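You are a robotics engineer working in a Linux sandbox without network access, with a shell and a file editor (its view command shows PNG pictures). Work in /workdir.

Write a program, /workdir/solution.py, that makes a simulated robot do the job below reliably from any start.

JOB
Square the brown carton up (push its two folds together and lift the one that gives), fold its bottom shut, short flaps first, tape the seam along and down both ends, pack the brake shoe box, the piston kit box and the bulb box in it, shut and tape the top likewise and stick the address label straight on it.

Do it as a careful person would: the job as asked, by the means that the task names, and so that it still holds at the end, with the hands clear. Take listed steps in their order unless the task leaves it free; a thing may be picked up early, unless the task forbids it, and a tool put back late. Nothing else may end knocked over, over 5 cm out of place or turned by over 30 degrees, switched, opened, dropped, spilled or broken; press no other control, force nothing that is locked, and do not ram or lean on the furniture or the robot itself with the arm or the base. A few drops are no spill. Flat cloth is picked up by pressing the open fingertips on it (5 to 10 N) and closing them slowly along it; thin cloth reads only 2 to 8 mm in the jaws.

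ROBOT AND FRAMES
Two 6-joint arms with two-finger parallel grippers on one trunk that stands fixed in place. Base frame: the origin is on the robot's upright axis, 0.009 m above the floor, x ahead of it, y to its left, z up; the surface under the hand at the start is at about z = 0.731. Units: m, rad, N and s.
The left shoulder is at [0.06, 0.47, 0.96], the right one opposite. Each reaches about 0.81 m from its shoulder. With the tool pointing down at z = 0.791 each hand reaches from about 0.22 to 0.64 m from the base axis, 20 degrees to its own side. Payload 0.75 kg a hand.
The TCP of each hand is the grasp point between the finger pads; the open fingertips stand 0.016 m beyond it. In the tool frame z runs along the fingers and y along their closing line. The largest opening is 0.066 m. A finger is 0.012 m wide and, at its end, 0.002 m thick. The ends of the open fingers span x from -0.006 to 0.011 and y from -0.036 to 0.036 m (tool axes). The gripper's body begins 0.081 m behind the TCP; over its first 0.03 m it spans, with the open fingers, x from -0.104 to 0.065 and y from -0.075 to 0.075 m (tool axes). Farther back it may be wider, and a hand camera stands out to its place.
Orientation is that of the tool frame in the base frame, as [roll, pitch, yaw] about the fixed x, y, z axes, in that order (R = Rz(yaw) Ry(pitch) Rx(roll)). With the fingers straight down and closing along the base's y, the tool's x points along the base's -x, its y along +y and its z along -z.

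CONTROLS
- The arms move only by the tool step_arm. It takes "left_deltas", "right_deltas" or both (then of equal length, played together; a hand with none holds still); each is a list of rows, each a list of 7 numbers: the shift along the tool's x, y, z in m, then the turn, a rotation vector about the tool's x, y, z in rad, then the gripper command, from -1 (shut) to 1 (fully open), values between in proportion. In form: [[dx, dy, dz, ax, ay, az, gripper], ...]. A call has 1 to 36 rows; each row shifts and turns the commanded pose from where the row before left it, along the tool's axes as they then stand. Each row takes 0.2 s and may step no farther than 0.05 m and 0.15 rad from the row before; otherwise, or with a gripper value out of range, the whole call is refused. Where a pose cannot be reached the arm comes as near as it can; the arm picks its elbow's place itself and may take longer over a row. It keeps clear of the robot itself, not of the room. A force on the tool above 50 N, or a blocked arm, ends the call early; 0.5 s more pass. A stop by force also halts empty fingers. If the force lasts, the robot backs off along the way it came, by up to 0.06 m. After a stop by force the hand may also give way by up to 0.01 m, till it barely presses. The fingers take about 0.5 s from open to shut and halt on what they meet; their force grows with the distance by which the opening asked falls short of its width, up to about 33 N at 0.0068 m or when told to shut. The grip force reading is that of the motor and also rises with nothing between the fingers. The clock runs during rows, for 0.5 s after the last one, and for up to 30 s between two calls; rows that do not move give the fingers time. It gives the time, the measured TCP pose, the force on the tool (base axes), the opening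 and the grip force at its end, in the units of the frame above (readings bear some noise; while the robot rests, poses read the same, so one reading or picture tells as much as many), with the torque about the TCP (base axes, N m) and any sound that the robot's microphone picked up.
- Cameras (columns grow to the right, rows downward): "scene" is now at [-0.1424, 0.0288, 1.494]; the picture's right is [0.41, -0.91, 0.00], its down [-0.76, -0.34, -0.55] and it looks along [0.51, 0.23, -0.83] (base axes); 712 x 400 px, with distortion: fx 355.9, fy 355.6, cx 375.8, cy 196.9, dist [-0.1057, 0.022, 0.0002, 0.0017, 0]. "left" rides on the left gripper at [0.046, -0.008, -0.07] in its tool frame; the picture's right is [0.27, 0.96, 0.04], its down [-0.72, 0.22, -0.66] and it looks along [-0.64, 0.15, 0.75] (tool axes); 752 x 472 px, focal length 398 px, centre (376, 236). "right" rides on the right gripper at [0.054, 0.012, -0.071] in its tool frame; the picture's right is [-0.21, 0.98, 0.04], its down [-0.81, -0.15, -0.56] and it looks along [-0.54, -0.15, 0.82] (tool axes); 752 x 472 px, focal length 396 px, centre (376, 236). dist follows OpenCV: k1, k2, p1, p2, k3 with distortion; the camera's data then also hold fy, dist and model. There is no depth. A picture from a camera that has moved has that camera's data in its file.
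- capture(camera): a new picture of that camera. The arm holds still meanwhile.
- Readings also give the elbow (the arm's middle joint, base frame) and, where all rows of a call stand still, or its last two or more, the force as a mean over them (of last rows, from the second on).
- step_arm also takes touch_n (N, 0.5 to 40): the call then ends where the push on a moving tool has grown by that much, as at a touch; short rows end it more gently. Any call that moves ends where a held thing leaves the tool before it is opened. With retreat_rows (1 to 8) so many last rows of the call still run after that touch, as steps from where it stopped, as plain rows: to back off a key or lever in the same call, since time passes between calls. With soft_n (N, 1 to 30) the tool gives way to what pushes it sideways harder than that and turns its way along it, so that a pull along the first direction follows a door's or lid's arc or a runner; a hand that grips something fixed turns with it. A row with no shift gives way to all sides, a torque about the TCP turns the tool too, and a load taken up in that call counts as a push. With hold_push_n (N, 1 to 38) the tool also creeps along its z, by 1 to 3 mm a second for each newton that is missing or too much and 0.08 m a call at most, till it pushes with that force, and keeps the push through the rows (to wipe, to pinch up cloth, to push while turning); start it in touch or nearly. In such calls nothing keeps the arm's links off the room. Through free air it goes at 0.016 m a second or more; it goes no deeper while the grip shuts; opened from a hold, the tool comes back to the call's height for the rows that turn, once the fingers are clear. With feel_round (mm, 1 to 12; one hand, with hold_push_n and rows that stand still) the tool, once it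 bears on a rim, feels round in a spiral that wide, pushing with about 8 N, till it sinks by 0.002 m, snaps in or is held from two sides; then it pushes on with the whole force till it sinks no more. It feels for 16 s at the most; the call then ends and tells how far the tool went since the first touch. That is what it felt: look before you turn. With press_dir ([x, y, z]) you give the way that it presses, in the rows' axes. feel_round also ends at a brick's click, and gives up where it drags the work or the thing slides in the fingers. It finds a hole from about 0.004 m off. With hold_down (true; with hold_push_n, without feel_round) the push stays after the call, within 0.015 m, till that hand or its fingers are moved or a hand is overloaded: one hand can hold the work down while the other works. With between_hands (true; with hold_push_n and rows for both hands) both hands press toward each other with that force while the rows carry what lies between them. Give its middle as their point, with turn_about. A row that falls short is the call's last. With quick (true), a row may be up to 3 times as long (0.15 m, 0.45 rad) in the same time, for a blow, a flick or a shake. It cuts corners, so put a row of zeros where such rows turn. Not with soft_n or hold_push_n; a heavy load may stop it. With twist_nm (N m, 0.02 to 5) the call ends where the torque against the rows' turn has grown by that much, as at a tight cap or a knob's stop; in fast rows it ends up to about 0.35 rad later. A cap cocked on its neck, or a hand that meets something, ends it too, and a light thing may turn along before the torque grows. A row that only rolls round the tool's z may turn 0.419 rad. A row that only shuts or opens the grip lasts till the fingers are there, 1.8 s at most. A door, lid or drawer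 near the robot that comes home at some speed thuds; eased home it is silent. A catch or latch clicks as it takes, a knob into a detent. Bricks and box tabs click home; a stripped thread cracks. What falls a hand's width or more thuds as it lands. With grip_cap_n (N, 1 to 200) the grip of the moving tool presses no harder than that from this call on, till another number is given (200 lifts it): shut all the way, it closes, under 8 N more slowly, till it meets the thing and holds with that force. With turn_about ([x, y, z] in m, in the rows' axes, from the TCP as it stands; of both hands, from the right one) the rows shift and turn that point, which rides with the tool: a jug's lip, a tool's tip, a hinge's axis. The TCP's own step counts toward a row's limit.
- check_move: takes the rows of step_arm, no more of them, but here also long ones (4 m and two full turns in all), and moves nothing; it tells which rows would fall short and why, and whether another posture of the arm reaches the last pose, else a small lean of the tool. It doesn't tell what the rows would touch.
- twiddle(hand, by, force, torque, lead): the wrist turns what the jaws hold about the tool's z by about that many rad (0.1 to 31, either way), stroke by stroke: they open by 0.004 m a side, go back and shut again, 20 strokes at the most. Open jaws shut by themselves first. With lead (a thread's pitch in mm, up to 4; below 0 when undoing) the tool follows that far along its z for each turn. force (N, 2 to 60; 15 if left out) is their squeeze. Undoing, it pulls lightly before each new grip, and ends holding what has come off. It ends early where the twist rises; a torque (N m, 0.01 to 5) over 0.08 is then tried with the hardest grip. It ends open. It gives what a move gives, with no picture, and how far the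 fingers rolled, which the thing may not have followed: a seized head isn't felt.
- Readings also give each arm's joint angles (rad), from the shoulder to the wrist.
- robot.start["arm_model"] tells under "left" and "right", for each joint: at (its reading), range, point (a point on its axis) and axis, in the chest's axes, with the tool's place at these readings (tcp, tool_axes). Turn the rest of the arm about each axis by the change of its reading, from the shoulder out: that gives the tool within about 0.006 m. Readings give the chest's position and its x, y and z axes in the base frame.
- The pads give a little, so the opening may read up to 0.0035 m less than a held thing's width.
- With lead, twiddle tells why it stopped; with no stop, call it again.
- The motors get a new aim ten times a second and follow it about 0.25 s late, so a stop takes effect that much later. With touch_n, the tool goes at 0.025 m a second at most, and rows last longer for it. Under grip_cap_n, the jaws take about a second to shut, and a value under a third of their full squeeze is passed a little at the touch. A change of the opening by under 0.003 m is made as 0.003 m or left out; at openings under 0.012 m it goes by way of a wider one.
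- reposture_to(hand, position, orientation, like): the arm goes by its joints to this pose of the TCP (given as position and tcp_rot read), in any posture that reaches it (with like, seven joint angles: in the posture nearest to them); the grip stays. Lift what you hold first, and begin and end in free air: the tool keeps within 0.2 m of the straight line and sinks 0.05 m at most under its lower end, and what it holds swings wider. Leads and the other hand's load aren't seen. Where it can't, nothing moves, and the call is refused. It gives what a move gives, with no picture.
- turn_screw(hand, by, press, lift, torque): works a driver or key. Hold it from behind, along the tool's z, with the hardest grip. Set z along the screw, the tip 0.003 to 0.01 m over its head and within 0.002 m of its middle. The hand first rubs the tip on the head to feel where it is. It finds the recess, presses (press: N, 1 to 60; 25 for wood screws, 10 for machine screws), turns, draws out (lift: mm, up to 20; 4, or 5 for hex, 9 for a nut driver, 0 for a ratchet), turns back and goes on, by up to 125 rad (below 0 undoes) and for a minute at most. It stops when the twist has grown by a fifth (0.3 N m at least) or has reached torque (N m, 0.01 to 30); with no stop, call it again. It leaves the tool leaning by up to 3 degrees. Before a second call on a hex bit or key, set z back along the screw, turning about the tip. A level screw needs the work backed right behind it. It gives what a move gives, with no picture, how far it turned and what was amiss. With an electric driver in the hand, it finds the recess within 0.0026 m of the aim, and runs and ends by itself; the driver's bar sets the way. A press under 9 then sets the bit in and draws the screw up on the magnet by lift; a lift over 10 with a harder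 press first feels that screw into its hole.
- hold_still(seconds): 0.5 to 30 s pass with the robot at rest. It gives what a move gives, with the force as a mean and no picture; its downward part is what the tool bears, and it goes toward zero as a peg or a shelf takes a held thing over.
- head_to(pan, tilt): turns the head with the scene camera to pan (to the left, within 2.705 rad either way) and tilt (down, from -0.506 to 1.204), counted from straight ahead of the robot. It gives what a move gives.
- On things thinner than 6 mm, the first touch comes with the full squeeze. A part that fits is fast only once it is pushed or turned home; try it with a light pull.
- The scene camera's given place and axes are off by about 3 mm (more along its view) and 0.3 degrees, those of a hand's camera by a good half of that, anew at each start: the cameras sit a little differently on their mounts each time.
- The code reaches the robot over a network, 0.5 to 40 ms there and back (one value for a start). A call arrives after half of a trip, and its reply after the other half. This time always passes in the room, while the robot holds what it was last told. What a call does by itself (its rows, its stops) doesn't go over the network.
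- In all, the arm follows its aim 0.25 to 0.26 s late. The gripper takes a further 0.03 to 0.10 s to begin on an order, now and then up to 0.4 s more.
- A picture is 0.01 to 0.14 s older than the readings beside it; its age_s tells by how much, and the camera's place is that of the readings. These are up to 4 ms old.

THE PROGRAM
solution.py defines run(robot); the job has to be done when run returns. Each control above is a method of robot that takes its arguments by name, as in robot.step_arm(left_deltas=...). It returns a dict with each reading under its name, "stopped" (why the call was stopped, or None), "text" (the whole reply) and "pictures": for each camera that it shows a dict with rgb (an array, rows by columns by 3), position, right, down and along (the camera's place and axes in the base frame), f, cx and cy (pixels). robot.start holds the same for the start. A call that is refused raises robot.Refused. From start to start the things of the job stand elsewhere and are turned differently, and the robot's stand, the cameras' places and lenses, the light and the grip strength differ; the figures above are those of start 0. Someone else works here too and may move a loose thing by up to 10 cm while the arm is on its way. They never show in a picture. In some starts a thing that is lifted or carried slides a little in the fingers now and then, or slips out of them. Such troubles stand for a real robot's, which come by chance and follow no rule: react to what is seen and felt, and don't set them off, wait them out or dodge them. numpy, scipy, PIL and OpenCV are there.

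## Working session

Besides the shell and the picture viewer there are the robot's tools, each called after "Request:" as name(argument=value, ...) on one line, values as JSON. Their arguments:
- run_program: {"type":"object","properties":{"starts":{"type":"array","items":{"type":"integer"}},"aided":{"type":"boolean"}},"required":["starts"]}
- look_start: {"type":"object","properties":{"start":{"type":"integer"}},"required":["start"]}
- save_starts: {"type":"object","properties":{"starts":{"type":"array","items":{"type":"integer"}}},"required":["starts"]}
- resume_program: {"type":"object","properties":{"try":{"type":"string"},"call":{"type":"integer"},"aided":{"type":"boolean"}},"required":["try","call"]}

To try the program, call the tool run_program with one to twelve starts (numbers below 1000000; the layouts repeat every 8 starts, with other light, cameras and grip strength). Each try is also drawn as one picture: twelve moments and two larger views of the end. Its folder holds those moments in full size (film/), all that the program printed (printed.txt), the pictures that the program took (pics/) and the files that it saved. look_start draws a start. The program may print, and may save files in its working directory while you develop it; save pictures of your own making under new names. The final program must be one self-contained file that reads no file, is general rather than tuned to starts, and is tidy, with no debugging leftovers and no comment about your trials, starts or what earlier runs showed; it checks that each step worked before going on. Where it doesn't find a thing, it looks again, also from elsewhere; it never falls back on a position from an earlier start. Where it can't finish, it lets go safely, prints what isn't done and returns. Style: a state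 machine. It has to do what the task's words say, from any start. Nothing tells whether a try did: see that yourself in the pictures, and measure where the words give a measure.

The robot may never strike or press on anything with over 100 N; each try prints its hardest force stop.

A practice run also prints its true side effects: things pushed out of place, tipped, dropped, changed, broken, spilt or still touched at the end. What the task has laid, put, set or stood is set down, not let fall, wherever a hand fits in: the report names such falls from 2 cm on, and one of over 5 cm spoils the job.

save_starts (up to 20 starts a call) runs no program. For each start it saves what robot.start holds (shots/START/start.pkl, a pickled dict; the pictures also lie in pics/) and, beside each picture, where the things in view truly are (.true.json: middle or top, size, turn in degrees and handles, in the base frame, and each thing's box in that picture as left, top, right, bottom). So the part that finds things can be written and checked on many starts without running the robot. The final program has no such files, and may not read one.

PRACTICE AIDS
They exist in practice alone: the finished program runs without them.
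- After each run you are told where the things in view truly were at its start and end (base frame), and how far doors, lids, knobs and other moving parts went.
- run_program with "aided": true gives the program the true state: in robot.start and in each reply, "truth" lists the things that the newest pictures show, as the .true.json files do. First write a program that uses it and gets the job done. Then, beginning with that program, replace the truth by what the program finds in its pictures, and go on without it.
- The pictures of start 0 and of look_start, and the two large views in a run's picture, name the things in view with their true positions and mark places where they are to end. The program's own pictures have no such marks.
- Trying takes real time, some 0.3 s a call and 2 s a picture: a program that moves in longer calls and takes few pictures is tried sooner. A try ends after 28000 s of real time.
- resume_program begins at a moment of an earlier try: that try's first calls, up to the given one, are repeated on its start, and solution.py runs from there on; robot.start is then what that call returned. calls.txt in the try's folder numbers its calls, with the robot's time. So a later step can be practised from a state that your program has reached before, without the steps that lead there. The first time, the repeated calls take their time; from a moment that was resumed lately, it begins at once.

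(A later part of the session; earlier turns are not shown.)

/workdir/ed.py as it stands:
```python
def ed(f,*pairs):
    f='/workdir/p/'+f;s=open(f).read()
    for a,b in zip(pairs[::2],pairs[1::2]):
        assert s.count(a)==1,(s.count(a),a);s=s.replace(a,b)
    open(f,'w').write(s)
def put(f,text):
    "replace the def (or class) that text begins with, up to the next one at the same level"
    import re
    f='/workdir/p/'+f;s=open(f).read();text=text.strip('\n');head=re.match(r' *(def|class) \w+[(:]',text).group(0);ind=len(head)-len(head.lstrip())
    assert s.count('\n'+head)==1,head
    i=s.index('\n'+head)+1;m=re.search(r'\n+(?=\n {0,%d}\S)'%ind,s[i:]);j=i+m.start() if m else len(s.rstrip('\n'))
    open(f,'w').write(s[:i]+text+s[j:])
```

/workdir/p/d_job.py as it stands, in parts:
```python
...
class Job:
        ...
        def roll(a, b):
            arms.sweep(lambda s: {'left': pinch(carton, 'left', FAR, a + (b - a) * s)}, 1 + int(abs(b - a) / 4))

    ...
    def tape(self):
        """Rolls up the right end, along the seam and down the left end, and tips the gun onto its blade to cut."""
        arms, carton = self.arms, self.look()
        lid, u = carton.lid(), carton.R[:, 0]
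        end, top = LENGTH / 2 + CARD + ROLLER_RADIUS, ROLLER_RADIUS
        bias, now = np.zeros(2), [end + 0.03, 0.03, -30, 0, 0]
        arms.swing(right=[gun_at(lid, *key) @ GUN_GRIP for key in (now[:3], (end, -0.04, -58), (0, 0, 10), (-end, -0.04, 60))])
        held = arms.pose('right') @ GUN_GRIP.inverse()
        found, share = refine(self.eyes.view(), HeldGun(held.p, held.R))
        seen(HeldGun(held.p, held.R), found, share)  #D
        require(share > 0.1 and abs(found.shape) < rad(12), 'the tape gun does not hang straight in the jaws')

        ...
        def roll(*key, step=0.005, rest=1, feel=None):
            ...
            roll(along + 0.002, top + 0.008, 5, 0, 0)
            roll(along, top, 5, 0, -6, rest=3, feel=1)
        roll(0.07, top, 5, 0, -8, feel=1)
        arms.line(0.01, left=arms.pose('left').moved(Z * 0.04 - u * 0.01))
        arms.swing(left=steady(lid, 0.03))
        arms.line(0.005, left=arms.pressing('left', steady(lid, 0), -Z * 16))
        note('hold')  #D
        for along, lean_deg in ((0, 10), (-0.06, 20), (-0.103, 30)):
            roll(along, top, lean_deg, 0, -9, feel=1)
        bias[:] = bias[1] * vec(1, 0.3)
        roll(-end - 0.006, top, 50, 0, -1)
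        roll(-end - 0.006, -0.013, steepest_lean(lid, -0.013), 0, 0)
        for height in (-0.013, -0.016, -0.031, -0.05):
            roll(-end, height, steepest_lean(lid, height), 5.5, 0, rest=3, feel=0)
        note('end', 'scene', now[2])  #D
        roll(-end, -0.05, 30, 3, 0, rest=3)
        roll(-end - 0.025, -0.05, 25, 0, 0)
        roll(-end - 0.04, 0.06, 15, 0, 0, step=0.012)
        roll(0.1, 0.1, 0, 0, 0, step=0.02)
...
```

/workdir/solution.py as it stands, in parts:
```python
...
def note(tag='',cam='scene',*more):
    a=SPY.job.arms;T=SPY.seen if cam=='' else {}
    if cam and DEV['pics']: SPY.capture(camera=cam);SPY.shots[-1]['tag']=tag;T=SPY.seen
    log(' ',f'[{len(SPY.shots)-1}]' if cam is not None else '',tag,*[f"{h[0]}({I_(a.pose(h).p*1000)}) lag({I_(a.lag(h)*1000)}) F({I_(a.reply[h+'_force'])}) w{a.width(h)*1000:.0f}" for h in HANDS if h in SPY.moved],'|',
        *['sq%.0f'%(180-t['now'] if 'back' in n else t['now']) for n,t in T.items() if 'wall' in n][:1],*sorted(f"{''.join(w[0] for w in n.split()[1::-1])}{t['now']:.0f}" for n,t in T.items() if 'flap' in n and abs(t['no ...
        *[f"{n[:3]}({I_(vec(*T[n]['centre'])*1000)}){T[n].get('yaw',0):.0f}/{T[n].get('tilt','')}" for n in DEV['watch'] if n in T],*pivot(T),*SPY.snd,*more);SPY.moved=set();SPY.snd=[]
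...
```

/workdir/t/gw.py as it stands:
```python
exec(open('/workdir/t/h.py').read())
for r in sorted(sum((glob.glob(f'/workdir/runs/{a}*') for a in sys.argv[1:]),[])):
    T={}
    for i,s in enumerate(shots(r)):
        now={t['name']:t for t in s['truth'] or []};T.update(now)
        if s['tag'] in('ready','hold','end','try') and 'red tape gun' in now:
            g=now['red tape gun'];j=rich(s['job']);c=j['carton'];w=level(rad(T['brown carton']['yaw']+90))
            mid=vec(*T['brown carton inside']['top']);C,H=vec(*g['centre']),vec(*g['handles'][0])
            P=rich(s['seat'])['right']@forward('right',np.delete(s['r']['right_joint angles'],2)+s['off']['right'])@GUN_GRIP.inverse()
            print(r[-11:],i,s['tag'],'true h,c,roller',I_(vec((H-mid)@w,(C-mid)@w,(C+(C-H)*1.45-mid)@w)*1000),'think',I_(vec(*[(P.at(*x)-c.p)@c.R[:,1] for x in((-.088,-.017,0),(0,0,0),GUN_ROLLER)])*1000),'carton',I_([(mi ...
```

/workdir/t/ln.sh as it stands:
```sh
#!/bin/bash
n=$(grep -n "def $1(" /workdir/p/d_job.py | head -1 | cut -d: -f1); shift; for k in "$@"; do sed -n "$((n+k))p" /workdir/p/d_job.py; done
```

View /workdir/t/a.png

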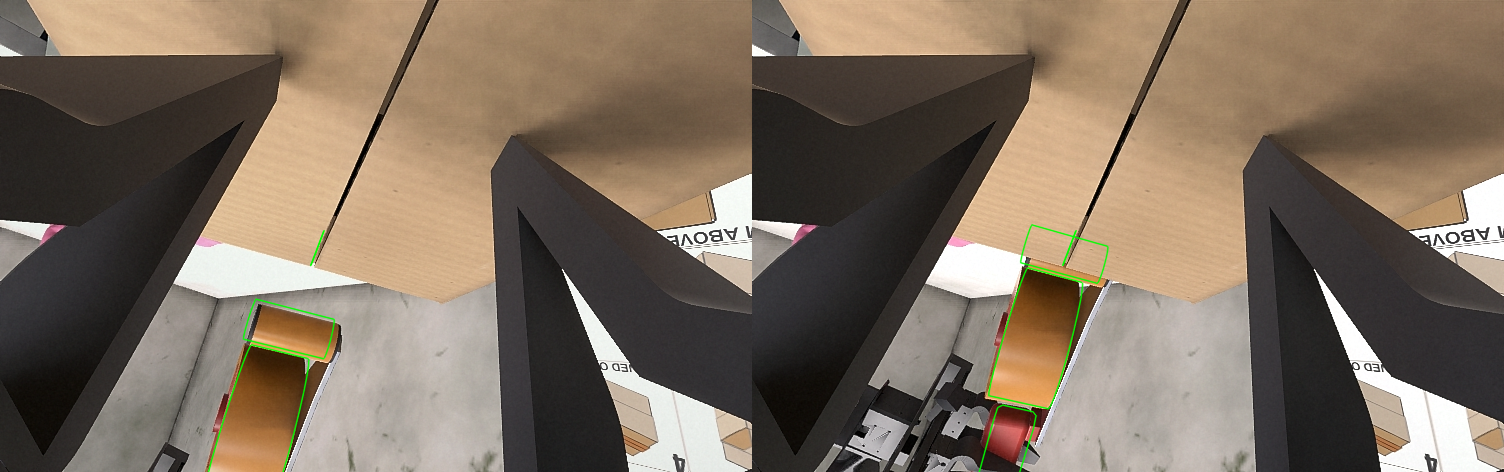

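```bash
cd /workdir && python3 - <<'EOF'
from ed import *
ed('d_job.py',"            roll(along, top, lean_deg, 0, -9, feel=1)\n","            roll(along, top, lean_deg, 0, -9, feel=1)\n            note('try')  #D\n")
EOF
./mk2 -r 107_start27 -i 11 -stop put_gun; sed -i 's/        lid, u = carton.lid(), carton.R\[:, 0\]/        lid, u = carton.lid().moved(carton.R[:,1]*0.009), carton.R[:, 0]/' solution.py; grep -c "R\[:,1\]\*0.009" solution.py
```

```text
resume 107_start27 call 204 tape
1
```

Request:
resume_program(try="107_start27", call=204, aided=true)

```text
start 27: the program ran to its end; ended at 427 s after 31 calls; force stops 0; side effects: pa carton back bottom is still touched; pa gun is still touched; picture: runs/109_start27/film.png
truly, at the start (base frame, m): brake shoe box middle [0.302, 0.265, 0.755], turned -77.0 degrees; brown carton inside top [0.383, 0.041, 0.811], turned -87.0 degrees; piston kit box middle [0.388, 0.317, 0.757], turned -77.0 degrees; bulb box middle [0.465, 0.276, 0.753], turned -92.0 degrees; address label middle [0.573, 0.283, 0.808], turned -82.0 degrees; brown carton back bottom flap middle [0.348, -0.111, 0.744], turned to 0.0 degrees (shut 90.0, open 0.0); brown carton front bottom flap middle [0.339, 0.038, 0.735], turned to 0.0 degrees (shut 90.0, open 0.0); brown carton back wall middle [0.436, -0.106, 0.744], turned to 178.0 degrees (shut 90.0, open 0.0); brown carton left bottom flap middle [0.341, 0.074, 0.741], turned to 0.0 degrees (shut 90.0, open 0.0); brown carton left wall middle [0.426, 0.078, 0.741], turned to 2.0 degrees (shut 90.0, open 0.0); brown carton back top flap middle [0.525, -0.101, 0.744], turned to 0.0 degrees (shut 90.0, open 0.0); brown carton front top flap middle [0.517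, 0.048, 0.735], turned to 0.0 degrees (shut 90.0, open 0.0); brown carton left top flap middle [0.511, 0.083, 0.741], turned to 0.0 degrees (shut 90.0, open 0.0); label feeder middle [0.598, 0.287, 0.77], turned -82.0 degrees; carton leaflet middle [0.701, -0.019, 0.866], turned -90.0 degrees
truly, at the end (base frame, m): brown carton middle [0.335, -0.15, 0.86], turned -52.0 degrees; brake shoe box middle [0.302, 0.265, 0.755], turned -77.0 degrees; brown carton inside top [0.396, -0.103, 0.904], turned -52.0 degrees; piston kit box middle [0.388, 0.317, 0.757], turned -77.0 degrees; bulb box middle [0.465, 0.276, 0.753], turned -92.0 degrees; address label middle [0.573, 0.283, 0.808], turned -82.0 degrees; brown carton left bottom flap middle [0.351, -0.045, 0.906], turned to 90.0 degrees (shut 90.0, open 0.0); brown carton left wall middle [0.328, -0.015, 0.859], turned to 89.8 degrees (shut 90.0, open 0.0); red tape gun middle [0.26, 0.108, 0.927], turned -67.0 degrees; brown carton back bottom flap middle [0.427, -0.08, 0.91], turned to 90.3 degrees (shut 90.0, open 0.0); brown carton front bottom flap middle [0.365, -0.127, 0.91], turned to 90.3 degrees (shut 90.0, open 0.0); brown carton left top flap middle [0.328, -0.015, 0.774], turned to -0.0 degrees (shut 90.0, open 0.0); brown carton right bottom flap middle [0.441, -0.161, 0.907], turned to 90.0 degrees (shut 90.0, open 0.0); brown carton right wall middle [0.464, -0.192, 0.86], turned to 89.8 degrees (shut 90.0, open 0.0); brown carton front top flap middle [0.336, -0.15, 0.771], turned to 1.3 degrees (shut 90.0, open 0.0); brown carton right top flap middle [0.464, -0.192, 0.775], turned to -0.0 degrees (shut 90.0, open 0.0)
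truly, parts that move: brown carton back bottom flap turns from 90 (shut) to 0 (open) degrees: 0 at the start, 0 to 90.3 on the way, 90.3 at the end; brown carton front bottom flap turns from 90 (shut) to 0 (open) degrees: 0 at the start, 0 to 90.3 on the way, 90.3 at the end; brown carton back wall turns from 90 (shut) to 0 (open) degrees: 178 at the start, 178 to 178 on the way, 178 at the end; brown carton left bottom flap turns from 90 (shut) to 0 (open) degrees: 0 at the start, 0 to 90 on the way, 90 at the end; brown carton left wall turns from 90 (shut) to 0 (open) degrees: 2 at the start, 2 to 89.8 on the way, 89.8 at the end; brown carton back top flap turns from 90 (shut) to 0 (open) degrees: 0 at the start, 0 to 0 on the way, 0 at the end; brown carton front top flap turns from 90 (shut) to 0 (open) degrees: 0 at the start, 0 to 2.5 on the way, 1.3 at the end; brown carton left top flap turns from 90 (shut) to 0 (open) degrees: 0 at the start, 0 to 0 on the way, -0 at the end
tape: the roller does not find the carton
```

```bash
cd /workdir && ./LT 109_start27 | cut -c1-620; python3 t/gw.py 109 | cut -c12-150
```

```text
109_start27
seen -2 0.31   roll 142,-41>1,1,0 126,-41>0,0,-2r 126,-38>0,-1,-3 126,-22>-2,-2,-3 126,-3>-2,-1,-4r 128,20>-3,0,0r 103,20>-1,1,-1 101,12>1,2,3r 88,20>-1,0,5 86,12>2,1,3r 70,12>4,1,3 0,12>5,2,3rr -60,12>5,0,2rr -103,12>5,-2,0r -132,12>-2,-1,-5r -132,-13>-1,1,-3 -126,-13>5,1,-11r -126,-16>9,-1,-20r -126,-31>16,-2,-11 -126,-50>21,-5,-1 
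 2 hold true h,c,roller 1,0,-1 think 10,10,11 carton -6 c uz err 0,-48 {'yaw': -66.0, 'tilt': 90} -63
 3 try true h,c,roller -1,-2,-5 think 10,10,11 carton -5 c uz err 0,-48 {'yaw': -68.0, 'tilt': 90} -63
 4 try true h,c,roller -3,-6,-9 think 11,10,9 carton -5 c uz err -1,-48 {'yaw': -68.0, 'tilt': 90} -63
 5 try true h,c,roller -4,-8,-14 think 11,9,7 carton -5 c uz err 0,-46 {'yaw': -68.0, 'tilt': 89} -63
```

```bash
cd /workdir && wc -l p/*.py && cat mk2
```

```text
  325 p/a_geom.py
  220 p/b_things.py
  312 p/c_eyes.py
  771 p/d_job.py
   63 p/z_dev.py
 1691 total
#!/usr/bin/env python3
# mk2 [-r RUN -i SAVE] [-state S] [-stop S] [-n count] [-w watch,..] [-q] [-final]
import argparse,glob,pickle,base64,re
ap=argparse.ArgumentParser()
for o in('-r','-state','-stop'): ap.add_argument(o)
ap.add_argument('-i',type=int,default=-1);ap.add_argument('-n',type=int,default=999);ap.add_argument('-t',type=int,default=0);ap.add_argument('-w',default='brown carton');ap.add_argument('-q',action='store_true');ap.add_argument('-final',action='store_true')
a=ap.parse_args();F=sorted(glob.glob('/workdir/p/*.py'))
if a.final: s=''.join(l for f in F if 'dev' not in f for l in open(f) if not l.rstrip().endswith('#D')).rstrip()+'\n'
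else:
    D=dict(troubles=a.t,call=0,saved=None,state=a.state,stop=a.stop,count=a.n,watch=a.w.split(','),pics=not a.q,reply=None)
    if a.r:
        run=sorted(glob.glob('/workdir/runs/'+a.r+'*'))[-1];st,n,blob,r=pickle.load(open(run+'/saves.pkl','rb'))[0][a.i]
        D.update(call=n,saved=base64.b64encode(blob).decode());pickle.dump(r,open('/tmp/reply.pkl','wb'));print('resume',run.split('/')[-1],'call',n,st)
    s=''.join(open(f).read() for f in F)+f'DEV={D!r}\n'
open('/workdir/solution.py','w').write(s);compile(s,'solution.py','exec')
```

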